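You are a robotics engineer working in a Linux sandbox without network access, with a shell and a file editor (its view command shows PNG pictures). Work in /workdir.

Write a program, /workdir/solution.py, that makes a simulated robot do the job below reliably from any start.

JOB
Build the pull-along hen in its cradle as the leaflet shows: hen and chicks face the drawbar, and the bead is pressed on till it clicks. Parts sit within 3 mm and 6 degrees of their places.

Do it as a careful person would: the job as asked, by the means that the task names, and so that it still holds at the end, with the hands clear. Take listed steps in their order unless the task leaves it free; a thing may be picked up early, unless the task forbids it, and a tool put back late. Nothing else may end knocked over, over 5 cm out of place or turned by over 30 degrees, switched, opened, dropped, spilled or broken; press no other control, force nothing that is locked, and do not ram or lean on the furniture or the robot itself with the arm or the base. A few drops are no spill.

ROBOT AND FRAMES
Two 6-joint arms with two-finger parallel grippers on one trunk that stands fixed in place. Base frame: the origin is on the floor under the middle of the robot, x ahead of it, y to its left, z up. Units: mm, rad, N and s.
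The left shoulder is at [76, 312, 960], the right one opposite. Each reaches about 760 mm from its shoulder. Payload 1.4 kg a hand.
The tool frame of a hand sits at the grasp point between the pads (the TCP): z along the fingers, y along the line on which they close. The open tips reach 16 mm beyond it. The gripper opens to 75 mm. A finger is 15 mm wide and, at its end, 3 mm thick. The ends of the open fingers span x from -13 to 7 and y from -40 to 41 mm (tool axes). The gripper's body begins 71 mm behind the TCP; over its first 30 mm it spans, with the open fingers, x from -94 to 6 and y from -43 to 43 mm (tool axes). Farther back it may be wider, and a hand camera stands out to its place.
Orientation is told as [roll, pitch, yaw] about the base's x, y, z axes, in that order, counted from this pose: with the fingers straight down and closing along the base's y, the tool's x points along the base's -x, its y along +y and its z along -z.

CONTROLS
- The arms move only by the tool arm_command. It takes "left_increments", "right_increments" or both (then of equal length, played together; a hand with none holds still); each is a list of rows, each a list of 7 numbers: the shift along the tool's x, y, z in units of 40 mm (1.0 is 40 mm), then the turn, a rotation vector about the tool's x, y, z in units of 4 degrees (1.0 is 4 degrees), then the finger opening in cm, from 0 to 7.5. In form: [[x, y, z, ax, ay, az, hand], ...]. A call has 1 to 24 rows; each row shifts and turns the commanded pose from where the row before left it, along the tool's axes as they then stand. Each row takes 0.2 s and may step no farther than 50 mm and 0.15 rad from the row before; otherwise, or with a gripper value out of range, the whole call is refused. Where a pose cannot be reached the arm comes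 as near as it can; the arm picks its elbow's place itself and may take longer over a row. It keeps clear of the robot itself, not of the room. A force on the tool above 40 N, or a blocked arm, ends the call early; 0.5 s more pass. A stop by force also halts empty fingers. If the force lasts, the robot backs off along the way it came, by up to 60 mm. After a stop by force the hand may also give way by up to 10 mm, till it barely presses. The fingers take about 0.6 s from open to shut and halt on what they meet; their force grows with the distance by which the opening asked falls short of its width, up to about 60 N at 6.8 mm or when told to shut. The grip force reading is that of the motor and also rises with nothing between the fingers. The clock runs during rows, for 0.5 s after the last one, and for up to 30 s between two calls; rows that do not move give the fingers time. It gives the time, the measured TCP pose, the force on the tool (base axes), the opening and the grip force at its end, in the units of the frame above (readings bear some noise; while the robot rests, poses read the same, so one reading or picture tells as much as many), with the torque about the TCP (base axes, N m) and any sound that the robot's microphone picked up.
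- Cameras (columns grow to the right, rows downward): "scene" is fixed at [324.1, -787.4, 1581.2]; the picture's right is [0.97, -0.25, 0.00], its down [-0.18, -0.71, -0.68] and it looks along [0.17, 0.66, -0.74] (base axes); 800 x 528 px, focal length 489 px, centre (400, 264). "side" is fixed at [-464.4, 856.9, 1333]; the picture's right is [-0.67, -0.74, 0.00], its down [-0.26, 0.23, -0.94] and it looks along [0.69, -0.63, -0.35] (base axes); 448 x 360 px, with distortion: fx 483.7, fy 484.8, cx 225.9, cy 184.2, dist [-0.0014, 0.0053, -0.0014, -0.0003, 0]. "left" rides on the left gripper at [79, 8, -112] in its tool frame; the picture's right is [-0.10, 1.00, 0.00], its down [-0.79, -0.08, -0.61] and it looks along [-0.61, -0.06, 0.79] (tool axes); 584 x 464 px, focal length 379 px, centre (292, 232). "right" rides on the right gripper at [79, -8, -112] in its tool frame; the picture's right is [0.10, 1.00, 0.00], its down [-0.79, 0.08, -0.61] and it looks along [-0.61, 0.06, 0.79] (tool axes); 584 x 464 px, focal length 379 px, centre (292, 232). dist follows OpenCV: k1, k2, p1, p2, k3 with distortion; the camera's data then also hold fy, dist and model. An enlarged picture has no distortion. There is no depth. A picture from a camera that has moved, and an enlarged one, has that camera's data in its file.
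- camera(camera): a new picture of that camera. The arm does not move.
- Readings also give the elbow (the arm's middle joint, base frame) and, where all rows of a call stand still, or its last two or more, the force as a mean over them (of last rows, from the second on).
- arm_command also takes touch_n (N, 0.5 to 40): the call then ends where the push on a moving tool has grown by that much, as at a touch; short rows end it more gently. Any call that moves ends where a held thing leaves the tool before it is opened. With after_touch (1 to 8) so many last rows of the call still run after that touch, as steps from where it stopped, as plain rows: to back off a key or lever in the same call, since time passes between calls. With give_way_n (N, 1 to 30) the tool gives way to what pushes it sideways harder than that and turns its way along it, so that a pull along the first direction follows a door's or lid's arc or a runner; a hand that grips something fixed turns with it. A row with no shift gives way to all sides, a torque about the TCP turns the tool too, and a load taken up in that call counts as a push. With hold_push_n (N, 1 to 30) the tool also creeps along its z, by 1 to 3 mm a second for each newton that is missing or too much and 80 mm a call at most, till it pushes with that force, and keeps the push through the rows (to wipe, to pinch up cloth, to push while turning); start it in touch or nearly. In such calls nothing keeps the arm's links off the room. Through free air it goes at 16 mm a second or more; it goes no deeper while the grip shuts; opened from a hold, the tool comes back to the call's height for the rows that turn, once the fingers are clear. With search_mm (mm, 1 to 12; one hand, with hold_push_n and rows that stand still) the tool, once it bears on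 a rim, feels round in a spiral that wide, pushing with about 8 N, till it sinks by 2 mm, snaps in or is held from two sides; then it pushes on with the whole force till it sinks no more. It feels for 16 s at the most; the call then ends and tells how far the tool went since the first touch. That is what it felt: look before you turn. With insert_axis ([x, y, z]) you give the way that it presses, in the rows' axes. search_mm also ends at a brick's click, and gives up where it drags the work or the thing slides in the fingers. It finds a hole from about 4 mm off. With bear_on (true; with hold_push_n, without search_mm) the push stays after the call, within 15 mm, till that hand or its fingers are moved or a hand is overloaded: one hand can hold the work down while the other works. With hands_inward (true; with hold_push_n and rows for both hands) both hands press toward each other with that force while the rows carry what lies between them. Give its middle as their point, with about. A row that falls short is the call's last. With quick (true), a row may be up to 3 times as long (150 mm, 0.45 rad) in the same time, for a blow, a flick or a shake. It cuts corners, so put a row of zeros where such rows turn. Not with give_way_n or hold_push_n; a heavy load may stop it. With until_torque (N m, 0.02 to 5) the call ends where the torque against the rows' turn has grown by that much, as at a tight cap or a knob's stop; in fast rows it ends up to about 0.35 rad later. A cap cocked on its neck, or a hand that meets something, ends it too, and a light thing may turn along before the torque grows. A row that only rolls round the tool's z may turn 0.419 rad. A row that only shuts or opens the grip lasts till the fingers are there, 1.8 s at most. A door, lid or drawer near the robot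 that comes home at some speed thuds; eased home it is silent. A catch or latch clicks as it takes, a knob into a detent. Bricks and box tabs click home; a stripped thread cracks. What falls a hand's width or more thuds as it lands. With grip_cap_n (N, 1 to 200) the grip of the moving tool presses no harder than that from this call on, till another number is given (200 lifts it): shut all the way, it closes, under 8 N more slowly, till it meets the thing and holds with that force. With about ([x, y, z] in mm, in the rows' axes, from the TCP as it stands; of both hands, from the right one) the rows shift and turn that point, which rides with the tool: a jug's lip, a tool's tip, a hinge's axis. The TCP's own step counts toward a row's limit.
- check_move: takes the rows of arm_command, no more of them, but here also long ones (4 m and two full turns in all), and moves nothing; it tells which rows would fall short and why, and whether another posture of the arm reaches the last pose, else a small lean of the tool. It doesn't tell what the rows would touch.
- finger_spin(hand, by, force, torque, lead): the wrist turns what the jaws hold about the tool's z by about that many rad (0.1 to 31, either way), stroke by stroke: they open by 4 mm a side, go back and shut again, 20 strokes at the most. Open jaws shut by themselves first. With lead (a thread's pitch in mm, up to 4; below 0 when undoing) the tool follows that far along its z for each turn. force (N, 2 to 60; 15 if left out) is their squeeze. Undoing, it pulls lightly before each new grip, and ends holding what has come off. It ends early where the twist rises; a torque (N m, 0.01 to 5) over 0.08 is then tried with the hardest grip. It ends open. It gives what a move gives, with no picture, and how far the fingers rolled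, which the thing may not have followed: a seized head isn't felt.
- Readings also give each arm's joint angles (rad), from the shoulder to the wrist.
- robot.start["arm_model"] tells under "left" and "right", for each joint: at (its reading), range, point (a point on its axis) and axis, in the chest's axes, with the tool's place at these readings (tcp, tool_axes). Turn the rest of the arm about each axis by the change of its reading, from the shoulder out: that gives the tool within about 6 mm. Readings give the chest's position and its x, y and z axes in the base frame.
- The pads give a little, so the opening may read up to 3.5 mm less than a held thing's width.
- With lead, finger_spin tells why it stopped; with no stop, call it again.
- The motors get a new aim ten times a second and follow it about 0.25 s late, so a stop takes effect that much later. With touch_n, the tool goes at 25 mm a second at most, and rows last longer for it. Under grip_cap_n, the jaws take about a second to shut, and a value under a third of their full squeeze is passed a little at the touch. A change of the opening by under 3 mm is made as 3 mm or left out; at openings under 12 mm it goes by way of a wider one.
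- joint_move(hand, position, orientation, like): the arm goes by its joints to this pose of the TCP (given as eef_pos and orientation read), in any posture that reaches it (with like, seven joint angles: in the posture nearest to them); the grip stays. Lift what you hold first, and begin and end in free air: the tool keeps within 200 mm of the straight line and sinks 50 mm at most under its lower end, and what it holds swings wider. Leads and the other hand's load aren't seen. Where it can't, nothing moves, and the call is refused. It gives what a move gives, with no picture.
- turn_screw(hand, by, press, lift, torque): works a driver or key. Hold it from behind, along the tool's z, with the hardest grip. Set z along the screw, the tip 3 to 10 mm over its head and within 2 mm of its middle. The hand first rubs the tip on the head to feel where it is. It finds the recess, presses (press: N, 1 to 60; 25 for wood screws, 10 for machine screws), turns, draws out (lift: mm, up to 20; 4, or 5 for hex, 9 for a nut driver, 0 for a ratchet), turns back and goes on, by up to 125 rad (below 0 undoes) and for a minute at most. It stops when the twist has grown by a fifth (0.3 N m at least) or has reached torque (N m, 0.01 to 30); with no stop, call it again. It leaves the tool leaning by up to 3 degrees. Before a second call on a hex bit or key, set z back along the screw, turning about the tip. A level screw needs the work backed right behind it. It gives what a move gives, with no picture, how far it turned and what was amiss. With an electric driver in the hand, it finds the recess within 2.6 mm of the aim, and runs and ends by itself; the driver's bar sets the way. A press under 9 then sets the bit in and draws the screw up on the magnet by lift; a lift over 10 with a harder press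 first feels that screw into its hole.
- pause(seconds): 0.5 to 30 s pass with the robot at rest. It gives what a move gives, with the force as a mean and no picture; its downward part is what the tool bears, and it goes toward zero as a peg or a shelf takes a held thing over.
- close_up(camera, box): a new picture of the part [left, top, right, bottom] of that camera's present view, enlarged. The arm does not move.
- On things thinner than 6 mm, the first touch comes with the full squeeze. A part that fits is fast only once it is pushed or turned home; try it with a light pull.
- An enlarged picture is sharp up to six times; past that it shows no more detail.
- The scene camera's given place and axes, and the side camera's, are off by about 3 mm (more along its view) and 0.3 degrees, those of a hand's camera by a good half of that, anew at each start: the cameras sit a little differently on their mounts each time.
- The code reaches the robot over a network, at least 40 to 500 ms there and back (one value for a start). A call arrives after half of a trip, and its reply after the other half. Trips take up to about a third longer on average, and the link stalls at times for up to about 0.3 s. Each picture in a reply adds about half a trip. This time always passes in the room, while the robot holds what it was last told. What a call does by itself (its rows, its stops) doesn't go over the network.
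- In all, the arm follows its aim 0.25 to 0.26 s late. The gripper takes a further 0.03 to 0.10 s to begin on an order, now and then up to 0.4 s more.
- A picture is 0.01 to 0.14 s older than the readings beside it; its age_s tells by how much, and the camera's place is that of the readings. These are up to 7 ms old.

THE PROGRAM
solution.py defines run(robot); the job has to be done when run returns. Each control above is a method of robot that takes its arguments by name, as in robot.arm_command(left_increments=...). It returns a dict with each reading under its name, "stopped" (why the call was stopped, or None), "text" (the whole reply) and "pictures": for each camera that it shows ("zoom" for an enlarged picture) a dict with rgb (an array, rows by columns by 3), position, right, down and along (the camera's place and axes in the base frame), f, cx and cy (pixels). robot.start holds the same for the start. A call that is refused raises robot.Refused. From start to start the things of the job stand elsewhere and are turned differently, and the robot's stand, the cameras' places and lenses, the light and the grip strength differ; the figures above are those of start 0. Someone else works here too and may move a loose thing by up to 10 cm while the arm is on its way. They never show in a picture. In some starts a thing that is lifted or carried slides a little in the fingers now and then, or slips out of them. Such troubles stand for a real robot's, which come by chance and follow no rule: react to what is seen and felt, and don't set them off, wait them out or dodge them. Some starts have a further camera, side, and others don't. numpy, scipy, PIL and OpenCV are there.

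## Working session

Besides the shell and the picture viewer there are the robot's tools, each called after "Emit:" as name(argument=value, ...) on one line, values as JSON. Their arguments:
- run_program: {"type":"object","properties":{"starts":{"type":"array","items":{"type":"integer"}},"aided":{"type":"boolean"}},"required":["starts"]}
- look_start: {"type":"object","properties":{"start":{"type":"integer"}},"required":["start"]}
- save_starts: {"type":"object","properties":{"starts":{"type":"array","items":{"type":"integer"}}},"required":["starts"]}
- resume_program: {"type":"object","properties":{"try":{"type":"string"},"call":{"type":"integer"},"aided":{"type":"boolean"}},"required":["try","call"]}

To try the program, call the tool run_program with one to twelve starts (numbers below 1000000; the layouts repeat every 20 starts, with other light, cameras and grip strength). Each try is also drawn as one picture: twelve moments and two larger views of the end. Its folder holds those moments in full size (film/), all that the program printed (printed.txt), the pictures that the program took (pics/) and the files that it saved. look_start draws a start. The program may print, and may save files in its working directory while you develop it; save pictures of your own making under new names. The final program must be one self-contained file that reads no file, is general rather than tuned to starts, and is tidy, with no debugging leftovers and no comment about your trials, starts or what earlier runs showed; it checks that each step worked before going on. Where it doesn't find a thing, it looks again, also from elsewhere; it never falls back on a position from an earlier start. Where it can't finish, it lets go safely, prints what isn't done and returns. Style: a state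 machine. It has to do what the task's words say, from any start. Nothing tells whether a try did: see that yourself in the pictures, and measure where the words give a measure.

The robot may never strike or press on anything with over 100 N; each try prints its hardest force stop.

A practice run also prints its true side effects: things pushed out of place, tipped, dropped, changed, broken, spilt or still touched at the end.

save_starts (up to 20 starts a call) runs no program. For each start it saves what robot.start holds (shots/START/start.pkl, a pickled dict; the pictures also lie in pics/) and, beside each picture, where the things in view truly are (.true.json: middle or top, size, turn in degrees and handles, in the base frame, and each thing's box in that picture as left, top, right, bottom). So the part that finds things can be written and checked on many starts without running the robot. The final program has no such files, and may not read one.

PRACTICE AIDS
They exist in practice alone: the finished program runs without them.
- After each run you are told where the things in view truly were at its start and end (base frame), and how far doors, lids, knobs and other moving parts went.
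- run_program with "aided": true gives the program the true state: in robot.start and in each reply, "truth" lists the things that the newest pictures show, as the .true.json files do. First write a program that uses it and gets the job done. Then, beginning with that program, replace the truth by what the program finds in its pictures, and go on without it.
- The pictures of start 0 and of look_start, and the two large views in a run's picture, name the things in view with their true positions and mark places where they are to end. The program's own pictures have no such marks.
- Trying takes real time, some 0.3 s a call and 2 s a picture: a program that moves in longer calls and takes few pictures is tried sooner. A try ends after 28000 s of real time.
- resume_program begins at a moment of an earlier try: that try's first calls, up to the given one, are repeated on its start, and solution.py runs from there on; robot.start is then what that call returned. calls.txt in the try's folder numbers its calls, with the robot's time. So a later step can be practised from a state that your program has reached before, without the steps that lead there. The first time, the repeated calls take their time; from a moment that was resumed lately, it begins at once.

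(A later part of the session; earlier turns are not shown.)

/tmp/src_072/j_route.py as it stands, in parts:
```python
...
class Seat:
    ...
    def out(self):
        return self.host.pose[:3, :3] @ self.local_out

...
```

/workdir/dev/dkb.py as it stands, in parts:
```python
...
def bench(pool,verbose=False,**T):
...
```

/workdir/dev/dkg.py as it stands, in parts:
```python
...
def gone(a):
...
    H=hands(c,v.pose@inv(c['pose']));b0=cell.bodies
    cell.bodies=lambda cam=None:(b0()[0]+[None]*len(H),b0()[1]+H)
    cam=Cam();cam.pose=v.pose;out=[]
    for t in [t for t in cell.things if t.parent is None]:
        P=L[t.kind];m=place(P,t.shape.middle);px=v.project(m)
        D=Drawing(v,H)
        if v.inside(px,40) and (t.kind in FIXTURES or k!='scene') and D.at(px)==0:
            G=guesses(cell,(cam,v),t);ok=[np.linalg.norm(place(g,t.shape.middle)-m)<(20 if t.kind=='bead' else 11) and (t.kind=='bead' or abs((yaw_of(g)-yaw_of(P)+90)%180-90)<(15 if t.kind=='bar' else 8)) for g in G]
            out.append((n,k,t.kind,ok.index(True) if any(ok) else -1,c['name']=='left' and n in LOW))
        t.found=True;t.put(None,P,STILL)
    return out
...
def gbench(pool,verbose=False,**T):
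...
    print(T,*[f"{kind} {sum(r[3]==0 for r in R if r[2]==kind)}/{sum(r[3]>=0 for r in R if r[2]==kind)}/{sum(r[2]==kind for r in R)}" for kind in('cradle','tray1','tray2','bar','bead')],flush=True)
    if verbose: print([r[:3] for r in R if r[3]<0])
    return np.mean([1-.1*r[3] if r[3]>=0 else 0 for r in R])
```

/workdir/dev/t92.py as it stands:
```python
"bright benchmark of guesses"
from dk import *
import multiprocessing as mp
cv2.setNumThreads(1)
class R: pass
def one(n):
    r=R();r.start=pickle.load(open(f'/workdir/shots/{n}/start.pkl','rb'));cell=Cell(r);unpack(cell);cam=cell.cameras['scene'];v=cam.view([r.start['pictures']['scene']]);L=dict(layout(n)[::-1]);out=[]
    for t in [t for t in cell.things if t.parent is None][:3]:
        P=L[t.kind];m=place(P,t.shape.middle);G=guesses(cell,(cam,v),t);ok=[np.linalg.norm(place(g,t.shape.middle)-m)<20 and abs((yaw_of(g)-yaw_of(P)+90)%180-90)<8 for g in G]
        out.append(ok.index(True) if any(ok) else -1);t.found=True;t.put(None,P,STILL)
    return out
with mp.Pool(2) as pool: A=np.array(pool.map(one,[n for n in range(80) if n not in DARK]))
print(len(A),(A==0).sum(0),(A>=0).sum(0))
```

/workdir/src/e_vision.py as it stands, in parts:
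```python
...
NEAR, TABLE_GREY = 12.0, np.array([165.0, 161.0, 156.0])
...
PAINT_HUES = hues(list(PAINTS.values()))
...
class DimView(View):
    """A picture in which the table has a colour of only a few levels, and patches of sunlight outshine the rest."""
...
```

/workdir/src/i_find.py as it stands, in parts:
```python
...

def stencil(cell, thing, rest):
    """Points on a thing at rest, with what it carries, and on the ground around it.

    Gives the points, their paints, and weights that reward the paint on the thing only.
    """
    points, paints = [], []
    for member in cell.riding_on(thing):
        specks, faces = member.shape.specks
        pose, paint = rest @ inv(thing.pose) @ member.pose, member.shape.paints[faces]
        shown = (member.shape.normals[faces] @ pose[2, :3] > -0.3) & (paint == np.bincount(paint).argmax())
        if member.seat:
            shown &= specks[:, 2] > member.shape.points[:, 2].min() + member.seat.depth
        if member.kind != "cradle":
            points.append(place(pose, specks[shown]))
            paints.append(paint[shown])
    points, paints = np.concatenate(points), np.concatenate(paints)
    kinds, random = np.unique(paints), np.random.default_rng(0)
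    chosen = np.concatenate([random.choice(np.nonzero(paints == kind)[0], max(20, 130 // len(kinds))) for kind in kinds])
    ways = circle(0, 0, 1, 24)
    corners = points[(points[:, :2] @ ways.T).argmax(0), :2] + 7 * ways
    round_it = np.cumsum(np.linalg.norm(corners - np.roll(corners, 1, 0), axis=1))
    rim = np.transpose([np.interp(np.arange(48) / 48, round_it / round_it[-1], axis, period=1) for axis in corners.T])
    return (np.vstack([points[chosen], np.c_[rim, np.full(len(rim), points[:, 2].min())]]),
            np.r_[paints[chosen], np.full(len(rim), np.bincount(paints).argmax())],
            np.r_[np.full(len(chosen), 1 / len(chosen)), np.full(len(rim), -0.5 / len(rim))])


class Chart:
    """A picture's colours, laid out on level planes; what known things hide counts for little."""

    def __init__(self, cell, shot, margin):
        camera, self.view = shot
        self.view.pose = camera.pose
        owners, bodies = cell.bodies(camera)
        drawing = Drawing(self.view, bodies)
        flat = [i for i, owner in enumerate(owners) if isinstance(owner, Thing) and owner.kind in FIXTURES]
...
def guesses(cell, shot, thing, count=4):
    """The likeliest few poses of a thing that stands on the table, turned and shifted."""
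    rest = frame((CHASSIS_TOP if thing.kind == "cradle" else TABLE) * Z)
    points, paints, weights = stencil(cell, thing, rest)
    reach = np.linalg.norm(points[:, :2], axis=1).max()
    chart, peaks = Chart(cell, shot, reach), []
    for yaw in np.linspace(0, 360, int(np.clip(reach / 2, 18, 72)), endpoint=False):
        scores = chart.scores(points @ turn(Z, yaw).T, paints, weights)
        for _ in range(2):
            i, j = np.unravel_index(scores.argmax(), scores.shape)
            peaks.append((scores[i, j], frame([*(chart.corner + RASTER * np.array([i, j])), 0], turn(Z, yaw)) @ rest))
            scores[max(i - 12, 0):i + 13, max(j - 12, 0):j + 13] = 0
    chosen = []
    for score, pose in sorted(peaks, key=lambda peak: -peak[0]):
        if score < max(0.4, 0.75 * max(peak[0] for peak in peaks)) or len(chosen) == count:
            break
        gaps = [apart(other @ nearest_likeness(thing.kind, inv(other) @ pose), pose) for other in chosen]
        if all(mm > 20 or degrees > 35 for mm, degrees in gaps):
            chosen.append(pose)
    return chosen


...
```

```bash
cd /workdir/dev; export OMP_NUM_THREADS=1 OPENBLAS_NUM_THREADS=1; sed -i "s/if t.kind=='bead' else 11)/if t.kind=='bead' else 16)/" dkg.py; cat > t89.py <<'E'
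from dkg import *
TUNE.update(u0=.11,u1=.07,us=.07,v0=.24,v1=.07,dv=.3,shade=.75,sl=.38,sd=.38,l0=55,top=110,sun=80,lift=.04,tl=125,tl2=125,pw=2.5,pk=.7)
with mp.Pool(2) as pool:
    for T in({},dict(dv=.2),dict(top=150,tl=150,tl2=90),dict(dv=.2,top=150,tl=150,tl2=90)): print(gbench(pool,not T,**T));bench(pool,**T)
    for T in(dict(pw=4),dict(pk=1),dict(pw=4,pk=1),dict(pw=6,pk=1.5)): print(gbench(pool,**T))
E
python3 t89.py
```

```text
{} cradle 9/13/15 tray1 5/6/13 tray2 16/16/18 bar 6/6/6 bead 5/5/5
[(21, 'over0', 'tray1'), (33, 'over0', 'tray1'), (66, 'scene', 'tray1'), (66, 'scene', 'tray2'), (66, 'over2', 'cradle'), (101, 'over0', 'tray1'), (101, 'over2', 'cradle'), (112, 'scene', 'tray1'), (155, 'over0', 'tray1'), (158, 'scene', 'tray1'), (158, 'over3', 'tray2')]
0.787719298245614
{} n 307 found 0.94 missing 0.01 sup 0.89 err 0.34 >2: 0.04 rep 0.449 decoy 0.15 0.03 auc 0.992 | LOW found 0.81 missing 0.08 s
{'dv': 0.2} cradle 10/12/15 tray1 7/9/13 tray2 16/16/18 bar 6/6/6 bead 5/5/5
0.8298245614035088
{'dv': 0.2} n 307 found 0.94 missing 0.01 sup 0.89 err 0.33 >2: 0.04 rep 0.439 decoy 0.14 0.03 auc 0.993 | LOW found 0.81 missing 0.08 s
{'top': 150, 'tl': 150, 'tl2': 90} cradle 8/11/15 tray1 5/6/13 tray2 16/16/18 bar 6/6/6 bead 5/5/5
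0.7631578947368421
{'top': 150, 'tl': 150, 'tl2': 90} n 307 found 0.94 missing 0.01 sup 0.89 err 0.35 >2: 0.04 rep 0.448 decoy 0.15 0.03 auc 0.992 | LOW found 0.79 missing 0.08 s
{'dv': 0.2, 'top': 150, 'tl': 150, 'tl2': 90} cradle 9/12/15 tray1 7/9/13 tray2 16/16/18 bar 6/6/6 bead 5/5/5
0.8298245614035088
{'dv': 0.2, 'top': 150, 'tl': 150, 'tl2': 90} n 307 found 0.94 missing 0.01 sup 0.89 err 0.33 >2: 0.04 rep 0.439 decoy 0.14 0.03 auc 0.993 | LOW found 0.81 missing 0.08 s
{'pw': 4} cradle 9/13/15 tray1 4/5/13 tray2 16/16/18 bar 6/6/6 bead 5/5/5
0.7736842105263159
{'pk': 1} cradle 7/9/15 tray1 5/7/13 tray2 16/16/18 bar 6/6/6 bead 5/5/5
0.7473684210526316
{'pw': 4, 'pk': 1} cradle 9/13/15 tray1 5/6/13 tray2 16/16/18 bar 6/6/6 bead 5/5/5
0.7894736842105263
{'pw': 6, 'pk': 1.5} cradle 9/13/15 tray1 5/6/13 tray2 16/16/18 bar 6/6/6 bead 5/5/5
0.7912280701754386
```

```bash
cd /workdir/dev; export OMP_NUM_THREADS=1 OPENBLAS_NUM_THREADS=1; cat > t89.py <<'E'
from dkg import *
TUNE.update(u0=.11,u1=.07,us=.07,v0=.24,v1=.07,dv=.2,shade=.75,sl=.38,sd=.38,l0=55,top=110,sun=80,lift=.04,tl=125,tl2=125,pw=2.5,pk=.7)
with mp.Pool(2) as pool:
    for T in({},dict(dv=.1),dict(pk=.5),dict(pw=2,pk=.5),dict(sun=110),dict(us=0,u0=.13,v0=.27),dict(shade=.65)): print(gbench(pool,not T,**T))
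E
sed -i 's/if score < max(0.4, /if score < max(0.3, /' ../src/i_find.py; python3 t92.py; python3 t89.py | paste - - | cut -c1-330; cp ../src/i_find.py /tmp/i_find_new.py; python3 - <<'E'
s=open('/workdir/src/i_find.py').read();o=open('/tmp/src_068/i_find.py').read()
a=lambda s:s[s.index('def stencil'):s.index('class Chart')]
open('/workdir/src/i_find.py','w').write(s.replace(a(s),a(o)))
E
echo OLD; python3 t89.py | paste - - | cut -c1-330; cp /tmp/i_find_new.py ../src/i_find.py
```

```text
76 [70 75 72] [73 75 73]
{} cradle 10/12/15 tray1 8/12/13 tray2 18/18/18 bar 6/6/6 bead 5/5/5	[(21, 'over2', 'cradle'), (33, 'over2', 'cradle'), (66, 'over2', 'cradle'), (112, 'scene', 'tray1')]
0.9087719298245613	{'dv': 0.1} cradle 11/13/15 tray1 10/12/13 tray2 18/18/18 bar 6/6/6 bead 5/5/5
0.9385964912280702	{'pk': 0.5} cradle 10/12/15 tray1 5/11/13 tray2 18/18/18 bar 6/6/6 bead 5/5/5
0.8929824561403509	{'pw': 2, 'pk': 0.5} cradle 10/11/15 tray1 7/12/13 tray2 18/18/18 bar 6/6/6 bead 5/5/5
0.8964912280701754	{'sun': 110} cradle 10/11/15 tray1 8/12/13 tray2 18/18/18 bar 6/6/6 bead 5/5/5
0.8964912280701754	{'us': 0, 'u0': 0.13, 'v0': 0.27} cradle 10/11/15 tray1 7/12/13 tray2 18/18/18 bar 6/6/6 bead 5/5/5
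0.8947368421052632	{'shade': 0.65} cradle 10/11/15 tray1 7/11/13 tray2 18/18/18 bar 6/6/6 bead 5/5/5
0.8807017543859649	
OLD
{} cradle 3/10/15 tray1 3/8/13 tray2 16/17/18 bar 6/6/6 bead 5/5/5	[(21, 'scene', 'cradle'), (21, 'over0', 'tray1'), (21, 'over2', 'cradle'), (33, 'over0', 'tray1'), (33, 'over2', 'cradle'), (66, 'scene', 'tray1'), (66, 'over2', 'cradle'), (101, 'over0', 'tray1'), (112, 'scene', 'tray1'), (155, 'over2', 'cradle'), (158, 'over3',
0.7649122807017544	{'dv': 0.1} cradle 4/10/15 tray1 4/6/13 tray2 16/17/18 bar 6/6/6 bead 5/5/5
0.7456140350877193	{'pk': 0.5} cradle 3/10/15 tray1 4/8/13 tray2 16/17/18 bar 6/6/6 bead 5/5/5
0.7754385964912281	{'pw': 2, 'pk': 0.5} cradle 3/10/15 tray1 4/8/13 tray2 16/17/18 bar 6/6/6 bead 5/5/5
0.7736842105263159	{'sun': 110} cradle 3/9/15 tray1 3/8/13 tray2 16/17/18 bar 6/6/6 bead 5/5/5
0.7543859649122807	{'us': 0, 'u0': 0.13, 'v0': 0.27} cradle 4/9/15 tray1 2/4/13 tray2 15/17/18 bar 6/6/6 bead 5/5/5
0.6894736842105262	{'shade': 0.65} cradle 3/10/15 tray1 5/8/13 tray2 16/17/18 bar 6/6/6 bead 5/5/5
0.7684210526315789	
```

```bash
cd /workdir && ls src dev && grep -n "TUNE" -r src | head -30 && df -h . | tail -1
```

```text
dev:
_res.py
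_x.py
b
base.py
bench.py
brief.py
calls.py
cases.py
ck.py
costs.py
dets.py
devhooks.py
devparts.py
diag.py
dk.py
dkb.py
dkg.py
dr.py
drop.py
e_vision_old.py
entries.py
ep058.pkl
errfit.py
errfit2.py
exp1.py
exp10.py
exp11.py
exp12.py
exp2.py
exp3.py
exp4.py
exp5.py
exp6.py
exp7.py
exp8.py
exp9.py
exp_ae.py
exp_dark.py
fake.py
findtest.py
first.py
fj.py
fk
fric.py
fric2.py
fric3.py
fric4.py
ft.py
full.py
fulldrop.py
gaps.py
hand007.pkl
hand009_2.pkl
hand009_7.pkl
handfit.py
hunt.py
jl.py
k.py
kin0.py
l
lean.py
lib.py
lie.py
light.py
mk.py
mktrays.py
models.py
moves.py
opt.py
paints.py
params.pkl
params0.py
params_v1.pkl
params_v2.pkl
params_v3.pkl
pin_search.py
plantest.py
play.py
plot.py
rec.py
refit.py
replay_cal.py
res
s.py
scenefit.pkl
shapefit.py
shapeopt.py
show.py
simple.py
slides.py
sq.py
st.py
stiff.py
sub.py
t1.py
t10.py
t11.py
t12.py
t13.py
t14.py
t15.py
t16.py
t17.py
t18.py
t2.py
t3.py
t30.py
t31.py
t32.py
t33.py
t34.py
t35.py
t36.py
t37.py
t38.py
t4.py
t40.py
t41.py
t5.py
t50.py
t51.py
t52.py
t53.py
t54.py
t55.py
t56.py
t57.py
t58.py
t6.py
t60.py
t61.py
t62.py
t63.py
t64.py
t65.py
t66.py
t7.py
t70.py
t71.py
t72.py
t73.py
t74.py
t75.py
t76.py
t8.py
t80.py
t81.py
t82.py
t83.py
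t84.py
t85.py
t86.py
t87.py
t88.py
t89.py
t9.py
t90.py
t91.py
t92.py
t93.py
tamps.py
trays.pkl
util.py
v
weak.py
wg.py
why.py
worst.py
xlib.py

src:
a_math.py
b_kin.py
c_shape.py
d_parts.py
e_vision.py
f_belief.py
g_arm.py
h_cell.py
i_find.py
i_hunt.py
i_plan.py
j_route.py
k_travel.py
l_search.py
m_job.py
src/e_vision.py:69:TUNE = dict(f0=8, f1=0.36, u0=0.05, u1=0.1, us=0.15, v0=0.2, v1=0.1, dv=0.15, shade=0.75, sl=0.55, l0=10, temp=12, rel=1.0, pw=4, pk=0.7,
src/e_vision.py:79:        self.cast, self.faintest = np.float32(gain / self.steps), TUNE["f0"] + TUNE["f1"] * gain
src/e_vision.py:80:        self.aims = np.float32([*(PAINT_HUES * [1, 1, TUNE["shade"]] - [0, TUNE["dv"], 0]), [0.02, 0.03, TUNE["tl"]], [0.02, 0.03, TUNE["tl2"]]])
src/e_vision.py:85:        T = TUNE
src/e_vision.py:93:        rgb = rgb / (1 + shade * (self.cast - 1)) + TUNE["lift"] * self.steps
src/e_vision.py:95:        colour = hues(rgb * np.interp(light, (0, 110, 300, 600), (0, 110, TUNE["top"], TUNE["sun"])) / light)
src/e_vision.py:100:        return (1 + (self.misfit(colour, paint) - TUNE["rel"] * colour[..., 3]) / TUNE["temp"]) ** -4
src/e_vision.py:104:        return self.likeness(colour, paint) ** TUNE["pw"] * TUNE["pk"]
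/dev/vda        252G   31G   51G  39% /
```

```bash
cd /workdir && sed -n 1,260p src/e_vision.py
```

```text
# ---------------------------------------------------------------- seeing

NEAR, TABLE_GREY = 12.0, np.array([165.0, 161.0, 156.0])
OPPONENT = np.array([[0.45, 0.65, 0.35], [1.0, -1.0, 0.0], [0.4, 0.4, -0.8]], np.float32)


def hues(rgb):
    """Two numbers for a colour's kind and strength, and its brightness. Bright paint looks paler."""
    r, g, b = np.moveaxis(np.asarray(rgb, np.float32), -1, 0)
    light = (r + g + b) / 3
    scale = (1 + light / 110) / (3 * light + 24)
    return np.stack([(r - g) * scale, (r + g - 2 * b) * 0.58 * scale, light], -1)


PAINT_HUES = hues(list(PAINTS.values()))


class View:
    """A picture, with the camera's place in whatever frame the things are given in."""

    hues = staticmethod(hues)
    faintest = 5.0

    def __init__(self, picture, pose=None, balance=(1, 1, 1)):
        self.rgb = picture["rgb"].astype(np.float32) * np.asarray(balance, np.float32)
        self.height, self.width = self.rgb.shape[:2]
        self.f = picture["f"]
        self.centre = np.array([picture["cx"], picture["cy"]]) - 0.5
        self.pose = camera_pose(picture) if pose is None else pose

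    def pixels(self, points):
        """Pixels of points in the camera's frame."""
        return self.centre + self.f * points[..., :2] / np.maximum(points[..., 2:], 1e-3)

    def project(self, points):
        return self.pixels(place(inv(self.pose), points))

    def on_level(self, pixels, height):
        rays = np.c_[(pixels - self.centre) / self.f, np.ones(len(pixels))] @ self.pose[:3, :3].T
        eye = self.pose[:3, 3]
        return eye + rays * ((height - eye[2]) / np.minimum(rays[:, 2], -1e-6))[:, None]

    def inside(self, pixels, margin=3):
        return np.all((pixels >= margin) & (pixels < [self.width - margin, self.height - margin]), -1)

    def sample(self, pixels):
        flat = pixels.reshape(len(pixels), -1, 2).astype(np.float32)
        got = cv2.remap(self.rgb, flat, None, cv2.INTER_LINEAR, borderMode=cv2.BORDER_REPLICATE)
        return got.reshape(pixels.shape[:-1] + (3,))

    def likeness(self, colour, paint):
        """How well hues match paints, 0 to 1. Glare weakens a colour, and shade says little of it."""
        u, v, light = np.moveaxis(colour, -1, 0)
        aim_u, aim_v, aim_light = np.moveaxis(PAINT_HUES[paint], -1, 0)
        strength = np.hypot(aim_u, aim_v)
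        along = (u * aim_u + v * aim_v) / strength - strength
        across = (u * aim_v - v * aim_u) / strength
        noise = 0.025 + 2.4 / (light + 5)
        misfit = ((along / (noise + np.where(along < 0, 0.25, 0.35) * strength)) ** 2
                  + (across / (0.8 * noise + 0.09 * strength)) ** 2
                  + (np.maximum(light - aim_light - 55, 0) / 22) ** 2)
        return (1 + misfit / 6) ** -4

    patch_likeness = likeness


TUNE = dict(f0=8, f1=0.36, u0=0.05, u1=0.1, us=0.15, v0=0.2, v1=0.1, dv=0.15, shade=0.75, sl=0.55, l0=10, temp=12, rel=1.0, pw=4, pk=0.7,
            top=200, sun=100, lift=0.1, tl=160, tl2=70, sd=0.55, blur=1.0)


class DimView(View):
    """A picture in which the table has a colour of only a few levels, and patches of sunlight outshine the rest."""

    def __init__(self, picture, pose, table):
        gain, self.steps = TABLE_GREY.mean() / table.mean(), np.float32(TABLE_GREY / table)
        super().__init__(picture, pose, gain)
        self.cast, self.faintest = np.float32(gain / self.steps), TUNE["f0"] + TUNE["f1"] * gain
        self.aims = np.float32([*(PAINT_HUES * [1, 1, TUNE["shade"]] - [0, TUNE["dv"], 0]), [0.02, 0.03, TUNE["tl"]], [0.02, 0.03, TUNE["tl2"]]])

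    def misfit(self, colour, paint):
        u, v, light = np.moveaxis(colour[..., :3], -1, 0)
        aim_u, aim_v, aim_light = np.moveaxis(self.aims[paint], -1, 0)
        T = TUNE
        return (((u - aim_u) / (T["u0"] + T["us"] * np.abs(aim_u) + T["u1"] * self.steps[1] / light)) ** 2
                + ((v - aim_v) / (T["v0"] + T["us"] * np.abs(aim_v) + T["v1"] * self.steps[2] / light)) ** 2
                + (np.log((light + T["l0"]) / (aim_light + T["l0"])) / np.where(light > aim_light, T["sl"], T["sd"])) ** 2)

    def hues(self, rgb):
        """Only what lies in the shade has the room's colour cast. A fourth number tells the least misfit of all."""
        shade = 300 / np.maximum(rgb.mean(-1, keepdims=True), 300)
        rgb = rgb / (1 + shade * (self.cast - 1)) + TUNE["lift"] * self.steps
        light = rgb.mean(-1, keepdims=True)
        colour = hues(rgb * np.interp(light, (0, 110, 300, 600), (0, 110, TUNE["top"], TUNE["sun"])) / light)
        least = np.min([self.misfit(colour, paint) for paint in range(len(self.aims))], 0)
        return np.concatenate([colour, least[..., None]], -1)

    def likeness(self, colour, paint):
        return (1 + (self.misfit(colour, paint) - TUNE["rel"] * colour[..., 3]) / TUNE["temp"]) ** -4

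    def patch_likeness(self, colour, paint):
        """Stricter, for use where no edge bears the colour out."""
        return self.likeness(colour, paint) ** TUNE["pw"] * TUNE["pk"]


def camera_pose(picture):
    u, _, vt = np.linalg.svd(np.column_stack([picture[k] for k in ("right", "down", "along")]))
    return frame(picture["position"], u @ vt)


def in_front(loop):
    """The part of a polygon that lies before the camera."""
    kept = []
    for a, b in zip(loop, np.roll(loop, -1, 0)):
        if a[2] >= NEAR:
            kept.append(a)
        if (a[2] >= NEAR) != (b[2] >= NEAR):
            kept.append(a + (b - a) * (NEAR - a[2]) / (b[2] - a[2]))
    return np.array(kept).reshape(-1, 3)


class Drawing:
    """What a view should show of some bodies, each a (shape, pose) pair."""

    def __init__(self, view, bodies, chosen=None, backdrop=None):
        self.view, self.bodies = view, bodies
        if backdrop is None:
            self.nearness = np.zeros((view.height, view.width), np.float32)
            self.face = np.zeros((view.height, view.width), np.int32)
            self.planes, self.owners, self.paints = [np.array([[0, 0, -1, -1e9]])], [[-1]], [[-1]]
        else:
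            self.nearness, self.face = backdrop.nearness.copy(), backdrop.face.copy()
            self.planes, self.owners, self.paints = [backdrop.planes], [backdrop.owners], [backdrop.paints]
        self.across = ((np.arange(view.width) - view.centre[0]) / view.f).astype(np.float32)
        self.down = ((np.arange(view.height) - view.centre[1]) / view.f).astype(np.float32)
        for number in range(len(bodies)) if chosen is None else chosen:
            self._draw(number, bodies[number][0], inv(view.pose) @ bodies[number][1])
        self.planes, self.owners, self.paints = map(np.concatenate, (self.planes, self.owners, self.paints))

    def _draw(self, number, shape, T):
        view = self.view
        points = place(T, shape.points)
        pixels = view.pixels(points)
        whole = points[:, 2].min() >= NEAR
        if points[:, 2].max() < NEAR or (whole and (
                np.any(pixels.max(0) < 0) or np.any(pixels.min(0) > [view.width, view.height]))):
            return
        normals = shape.normals @ T[:3, :3].T
        reach = (normals * place(T, shape.anchors)).sum(1)
        first = sum(len(planes) for planes in self.planes)
        self.planes.append(np.c_[normals, reach])
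        self.owners.append(np.full(len(reach), number))
        self.paints.append(shape.paints)
        fixed = np.round(np.clip(pixels, -1e6, 1e6) * 16).astype(np.int32)
        for face in np.nonzero(reach < -1e-6)[0]:
            loops = shape.loops[face]
            if whole or points[loops[0], 2].min() >= NEAR:
                polygons = [fixed[loop] for loop in loops]
            else:
                polygons = [np.round(view.pixels(in_front(points[loop])) * 16).astype(np.int32)
                            for loop in loops]
                polygons = [p for p in polygons if len(p)]
                if not polygons:
                    continue
            u, v, w, h = cv2.boundingRect(polygons[0])
            u0, v0 = max(u >> 4, 0), max(v >> 4, 0)
            u1, v1 = min(((u + w) >> 4) + 2, view.width), min(((v + h) >> 4) + 2, view.height)
            if u0 >= u1 or v0 >= v1:
                continue
            mask = np.zeros((v1 - v0, u1 - u0), np.uint8)
            corner = np.array([u0 << 4, v0 << 4], np.int32)
            cv2.fillPoly(mask, [p - corner for p in polygons], 1, shift=4)
            a, b, c = (normals[face] / reach[face]).tolist()
            near = a * self.across[u0:u1] + (b * self.down[v0:v1, None] + c)
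            np.minimum(near, 1 / max(points[loops[0], 2].min(), NEAR), out=near)
            box = np.s_[v0:v1, u0:u1]
            wins = (near > self.nearness[box]) & mask.view(bool)
            self.nearness[box][wins] = near[wins]
            self.face[box][wins] = first + face

    def at(self, pixels):
        """The face that lies in front at each pixel."""
        u, v = np.moveaxis(np.round(np.clip(pixels, -1, 1e5)).astype(int), -1, 0)
        return self.face[np.clip(v, 0, self.view.height - 1), np.clip(u, 0, self.view.width - 1)]

    def cover(self, numbers, most=500):
        """The share of some bodies' visible surface that has their colour in the picture."""
        v, u = np.nonzero(np.isin(self.owners, numbers)[self.face[::2, ::2]])
        if not len(v):
            return 0.0
        v, u = (2 * index[np.linspace(0, len(index) - 1, most).astype(int)] for index in (v, u))
        return np.mean(self.view.likeness(self.view.hues(self.view.rgb[v, u]), self.paints[self.face[v, u]]) > 0.15)

    def edges(self, number, spacing=5.0, most=700):
        """Points along the edges of one body that should be seen, as a dict of arrays."""
        view = self.view
        shape, pose = self.bodies[number]
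        T = inv(view.pose) @ pose
        points = place(T, shape.points)
        facing = ((shape.normals @ T[:3, :3].T) * place(T, shape.anchors)).sum(1) < 0
        first, second = facing[shape.edge_faces].T
        chosen = np.nonzero(((first != second) | (first & second & shape.sharp))
                            & ~shape.plain[shape.edge_faces[:, 0]])[0]
        ends = points[shape.edges[chosen]]
        length = np.linalg.norm(ends[:, 1] - ends[:, 0], axis=1)
        seen = np.linalg.norm(np.diff(view.pixels(ends), axis=1)[:, 0], axis=1)
        seen = np.minimum(seen, length * view.f / 40)
        count = np.where(seen < 2.0, 0, np.maximum(1, np.round(seen / spacing))).astype(int)
        edge = np.repeat(chosen, count)
        share = np.concatenate([(np.arange(n) + 0.5) / n for n in count if n] + [np.zeros(0)])
        a, b = points[shape.edges[edge, 0]], points[shape.edges[edge, 1]]
        p = a + (b - a) * share[:, None]
        pixel = view.pixels(p)
        tangent = unit(view.pixels(p + 1e-3 * (b - a)) - pixel + 1e-12)
        flipped = ~first[edge]
        normal = np.c_[-tangent[:, 1], tangent[:, 0]] * np.where(flipped, -1, 1)[:, None]
        paint = shape.paints[shape.edge_faces[edge, flipped.astype(int)]]
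        outline = first[edge] != second[edge]
        inner, outer = pixel - 2.0 * normal, pixel + 2.0 * normal
        beyond = self.paints[self.at(outer)]
        good = (p[:, 2] > 2 * NEAR) & view.inside(pixel) & (self.owners[self.at(inner)] == number)
        for side in (-4.5, -1.5, 1.5, 4.5):
            probe = pixel + side * normal
            plane = self.planes[self.at(probe)]
            clear = (plane[:, :3] * p).sum(1) - plane[:, 3] > -0.15 - (abs(side) + 1) * p[:, 2] / view.f
            good &= clear | ((abs(side) > 2) & (self.owners[self.at(probe)] == number))
        # Faces seen at a grazing angle mirror their surroundings, so they need not show their paint.
        slant = [np.abs((self.planes[self.at(pixel + side * normal), :3] * unit(p)).sum(1)) for side in (-2.5, 2.5)]
        sheen = np.clip(3 * (0.5 - np.stack(slant, 1)), 0, 0.6) * np.c_[np.ones(len(p)), ~outline]
        kept = np.nonzero(good)[0]
        kept = kept[np.linspace(0, len(kept) - 1, min(most, len(kept))).astype(int)]
        return picked(dict(point=place(inv(T), p), pixel=pixel, normal=normal, paint=paint, depth=p[:, 2],
                           outline=outline & (beyond != paint), sheen=sheen, edge=edge, share=share), kept)


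def picked(edges, which):
    return {key: value[which] for key, value in edges.items()}


def edge_scores(view, edges, reach, blur=1.0):
    """For each edge point, how much like that edge the picture is at steps across it."""
    step = 0.5 * blur
    side = int(np.ceil(reach / step)) + 8
    steps = np.arange(-side, side + 1) * step
    normal = edges["normal"]
    tangent = np.c_[normal[:, 1], -normal[:, 0]]
    line = edges["pixel"][:, None] + steps[None, :, None] * normal[:, None]
    colour = np.mean([view.sample(line + t * blur * tangent[:, None]) for t in (-1.5, 0, 1.5)], 0)
    taps = np.arange(-4, 5, dtype=np.float32)
    kernel = taps * np.exp(-taps ** 2 / (2 * 1.5 ** 2))
    slope = cv2.filter2D(colour @ OPPONENT.T, -1, kernel[None] / np.abs(kernel).sum() * 2)
    strength = np.linalg.norm(slope, axis=2)[:, 8:-8]
    match = view.likeness(view.hues(cv2.blur(colour, (3, 1))), edges["paint"][:, None])
    inner, outer = np.maximum([match[:, 3:-13], match[:, 13:-3]], edges["sheen"].T[:, :, None])
    contrast = strength / (colour.mean(2)[:, 8:-8] * 0.08 + view.faintest)
    score = np.tanh(contrast) * (0.08 + inner)
    score *= np.where(edges["outline"][:, None], 0.45 + np.maximum(inner - outer, 0), 0.1 + 0.6 * outer)
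    return steps[8:-8], strength, score
```

```bash
cd /workdir && python3 - <<'EOF'
import re
p='src/e_vision.py'
s=open(p).read()
a=s.index('TUNE = dict(')
b=s.index('def camera_pose')
new='''class DimView(View):
    """A picture in which the table has a colour of only a few levels, and patches of sunlight outshine the rest.

    Colours are too coarse there to be judged alone, so each paint is weighed against the others and the table.
    """

    AIMS = np.float32([*(PAINT_HUES * [1, 1, 0.75] - [0, 0.12, 0]), [0.02, 0.03, 125]])

    def __init__(self, picture, pose, table):
        gain, self.steps = TABLE_GREY.mean() / table.mean(), np.float32(TABLE_GREY / table)
        super().__init__(picture, pose, gain)
        self.cast, self.faintest = np.float32(gain / self.steps), 8 + 0.36 * gain

    def misfit(self, colour, paint):
        u, v, light = np.moveaxis(colour[..., :3], -1, 0)
        aim_u, aim_v, aim_light = np.moveaxis(self.AIMS[paint], -1, 0)
        return (((u - aim_u) / (0.11 + 0.07 * (np.abs(aim_u) + self.steps[1] / light))) ** 2
                + ((v - aim_v) / (0.24 + 0.07 * (np.abs(aim_v) + self.steps[2] / light))) ** 2
                + (np.log((light + 55) / (aim_light + 55)) / 0.38) ** 2)

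    def hues(self, rgb):
        """Only what lies in the shade has the room's colour cast. A fourth number tells the least misfit of all."""
        shade = 300 / np.maximum(rgb.mean(-1, keepdims=True), 300)
        rgb = rgb / (1 + shade * (self.cast - 1)) + 0.04 * self.steps
        light = rgb.mean(-1, keepdims=True)
        colour = hues(rgb * np.interp(light, (0, 110, 300, 600), (0, 110, 110, 80)) / light)
        least = np.min([self.misfit(colour, paint) for paint in range(len(self.AIMS))], 0)
        return np.concatenate([colour, least[..., None]], -1)

    def likeness(self, colour, paint):
        return (1 + (self.misfit(colour, paint) - colour[..., 3]) / 12) ** -4

    def patch_likeness(self, colour, paint):
        """Stricter, for use where no edge bears the colour out."""
        return 0.7 * self.likeness(colour, paint) ** 2.5


'''
s=s[:a]+new+s[b:]
open(p,'w').write(s)
EOF
rm -rf runs/072_*/pics; cat src/l_search.py; grep -n "TUNE" dev/dkb.py dev/dkg.py
```

```text
# ---------------------------------------------------------------- searching

# For each hand: a point for its camera to aim at, from how far, and the hand's pitch and yaw.
OVERVIEWS = [
    ("left", (450, 200, 780), 310, 0, -30), ("left", (580, 220, 780), 290, 10, 0),
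    ("left", (550, -20, 800), 300, 15, -35), ("right", (540, -470, 790), 310, 10, 0),
    ("right", (540, -470, 790), 300, 20, 50), ("right", (550, -120, 800), 300, 15, 25),
]
QUARTERS = np.array([(430, -100, 760.0), (680, -100, 760), (490, 220, 760), (530, -450, 760)])
LIKELY, CERTAIN = 0.5, 0.8


class Missing(Setback):
    """A thing is not where it was."""

    def __init__(self, thing):
        super().__init__(f"the {thing.kind} is not where it was")
        self.thing = thing


def overviews(cell):
    """Takes the hands' cameras over the table, and gives their pictures."""
    for side, point, distance, pitch, yaw in OVERVIEWS:
        arm, mount = cell.arms[side], cell.cameras[side].local
        axes = turn(Z, yaw) @ turn(Y, -pitch) @ HAND_DOWN
        if len(cell.riding_on(arm)) == 1:
            travel(cell, arm, frame(point - axes @ place(mount, distance * Z), axes))
            yield cell.snap(side)


def take_bearings(cell, shot):
    """Learns where a hand's camera is from its fingers and from the things on the table, and follows a moved tray."""
    known = [thing for thing in cell.things if thing.known and (thing.parent is None or thing is cell.chassis)]
    known.sort(key=lambda thing: (thing.kind not in FIXTURES, apart(thing.pose, shot[0].pose)[0]))
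    cell.measure([shot], shot[0].parent)
    for thing in known:
        if cell.measure([shot], thing) is False and thing.kind in TRAY_LAYOUT:
            before, thing.found = thing.pose, False
            if not find(cell, shot, thing):
                thing.found = True
                thing.put(None, before, on_table(3, 1))
    return shot


def idle_arms(cell, point):
    """The arms with empty hands, the nearer to a point first."""
    return sorted((arm for arm in cell.arms.values() if len(cell.riding_on(arm)) == 1),
                  key=lambda arm: np.linalg.norm(arm.chain.foot - point))


def views_around(cell, point):
    """Wide pictures of the table around a point."""
    across = [X, Y]
    for arm in idle_arms(cell, point):
        if post_observer(cell, arm, point, [], across, (300, 420)):
            across.append(cell.cameras[arm.side].pose[:3, 3] - point)
            yield take_bearings(cell, cell.snap(arm.side))
        else:
            park(cell, arm)
    yield cell.snap("scene", point, 230)


def glimpse_of(cell, shot, part):
    camera, view = shot
    view.pose = camera.pose
    return Glimpse(view, [body for owner, body in zip(*cell.bodies(camera)) if owner is not part], part.shape)


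def study(cell, part, hunches=()):
    """Looks from several sides at where a part seems to be, and gives the way it most likely lies there."""
    spot, obstacles = place(part.pose, part.shape.middle), cell.obstacles(cell.riding_on(part))

    def possible(pose):
        points = place(pose, part.shape.cloud)
        height = points[:, 2].min() - TABLE
        return part.holder or height > -5 and min(height, obstacles.fine.query(points)[0].min()) < 7

    across = [cell.cameras[part.holder.side].pose[:3, 3] - spot] if part.holder else [X, Y]
    for arm in idle_arms(cell, spot):
        nearest = 170 + 1.5 * part.shape.radius
        if post_observer(cell, arm, spot, [part], across, (nearest, nearest + 170)):
            across.append(cell.cameras[arm.side].pose[:3, 3] - spot)
            cell.look([arm.side], [arm, *(thing for thing in cell.things if thing.kind in FIXTURES[1:] and thing.known)])
    names = [name for name in (*cell.arms, "scene") if cell.cameras[name].covers(spot)]
    glimpses = [glimpse_of(cell, cell.snap(name, spot, 1.3 * part.shape.radius + 30), part) for name in names]
    return best_finding(part.kind, glimpses, spot, possible, hunches) if len(glimpses) > 1 else None


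def search_for(cell, thing, near, seat):
    """Looks for a thing, first near a point and also in a seat, until it is found or every view has been tried."""
    poll, best = Poll(thing.shape, cell.obstacles()), None
    for point in [near] * (near is not None) + sorted(QUARTERS, key=lambda at: np.linalg.norm(at - thing.pose[:3, 3])):
        for shot in views_around(cell, point):
            if seat:
                thing.found = True
                seat.receive(thing, IN_SLOT)
                if cell.measure([shot], thing):
                    return True
                thing.unseat()
                thing.found = False
            if not thing.fallen and find(cell, shot, thing):
                return True
            poll.add(glimpse_of(cell, shot, thing))
        for spot in poll.likeliest(2 * (thing.kind in PINCHES), point):
            thing.put(None, frame(spot - thing.shape.middle), STILL)
            thing.found = True
            try:
                finding = study(cell, thing)
            finally:
                thing.found = False
            if finding and finding.sureness > (best.sureness if best else LIKELY):
                best = finding
            if best and best.sureness > CERTAIN:
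                break
        if best and best.sureness > CERTAIN:
            break
    if best:
        thing.put(None, best.pose, SHIFTED)
    thing.found = best is not None
    return thing.found
dev/dkb.py:13:    c=C[n,k];t=TAB[n,c['name']];return DimView(dict(c,rgb=lin2(c,TUNE['blur']*(1.6 if t.mean()<2.2 else 1))),c['true'],t)
dev/dkb.py:15:    n,k,T=a;TUNE.update(T);v=dview(n,k);c=C[n,k];L=layout(n);B=[(SHAPES[x],P) for x,P in L]+hands(c,v.pose@inv(c['pose']));rs=np.random.default_rng(n+len(k));out=[]
dev/dkb.py:32:    R=sum(pool.map(one,[(n,k,dict(TUNE,**T)) for n,k in KEYS]),[])
dev/dkg.py:5:    n,k,T=a;TUNE.update(T);v=dview(n,k);c=C[n,k];L=dict(layout(n)[::-1]);cell=Cell.__new__(Cell);cell.belief=Belief();cell.things=[];cell.arms={};unpack(cell)
dev/dkg.py:19:    R=sum(pool.map(gone,[(n,k,dict(TUNE,**T)) for n,k in GK]),[]);R=[r for r in R if not r[4]]
```

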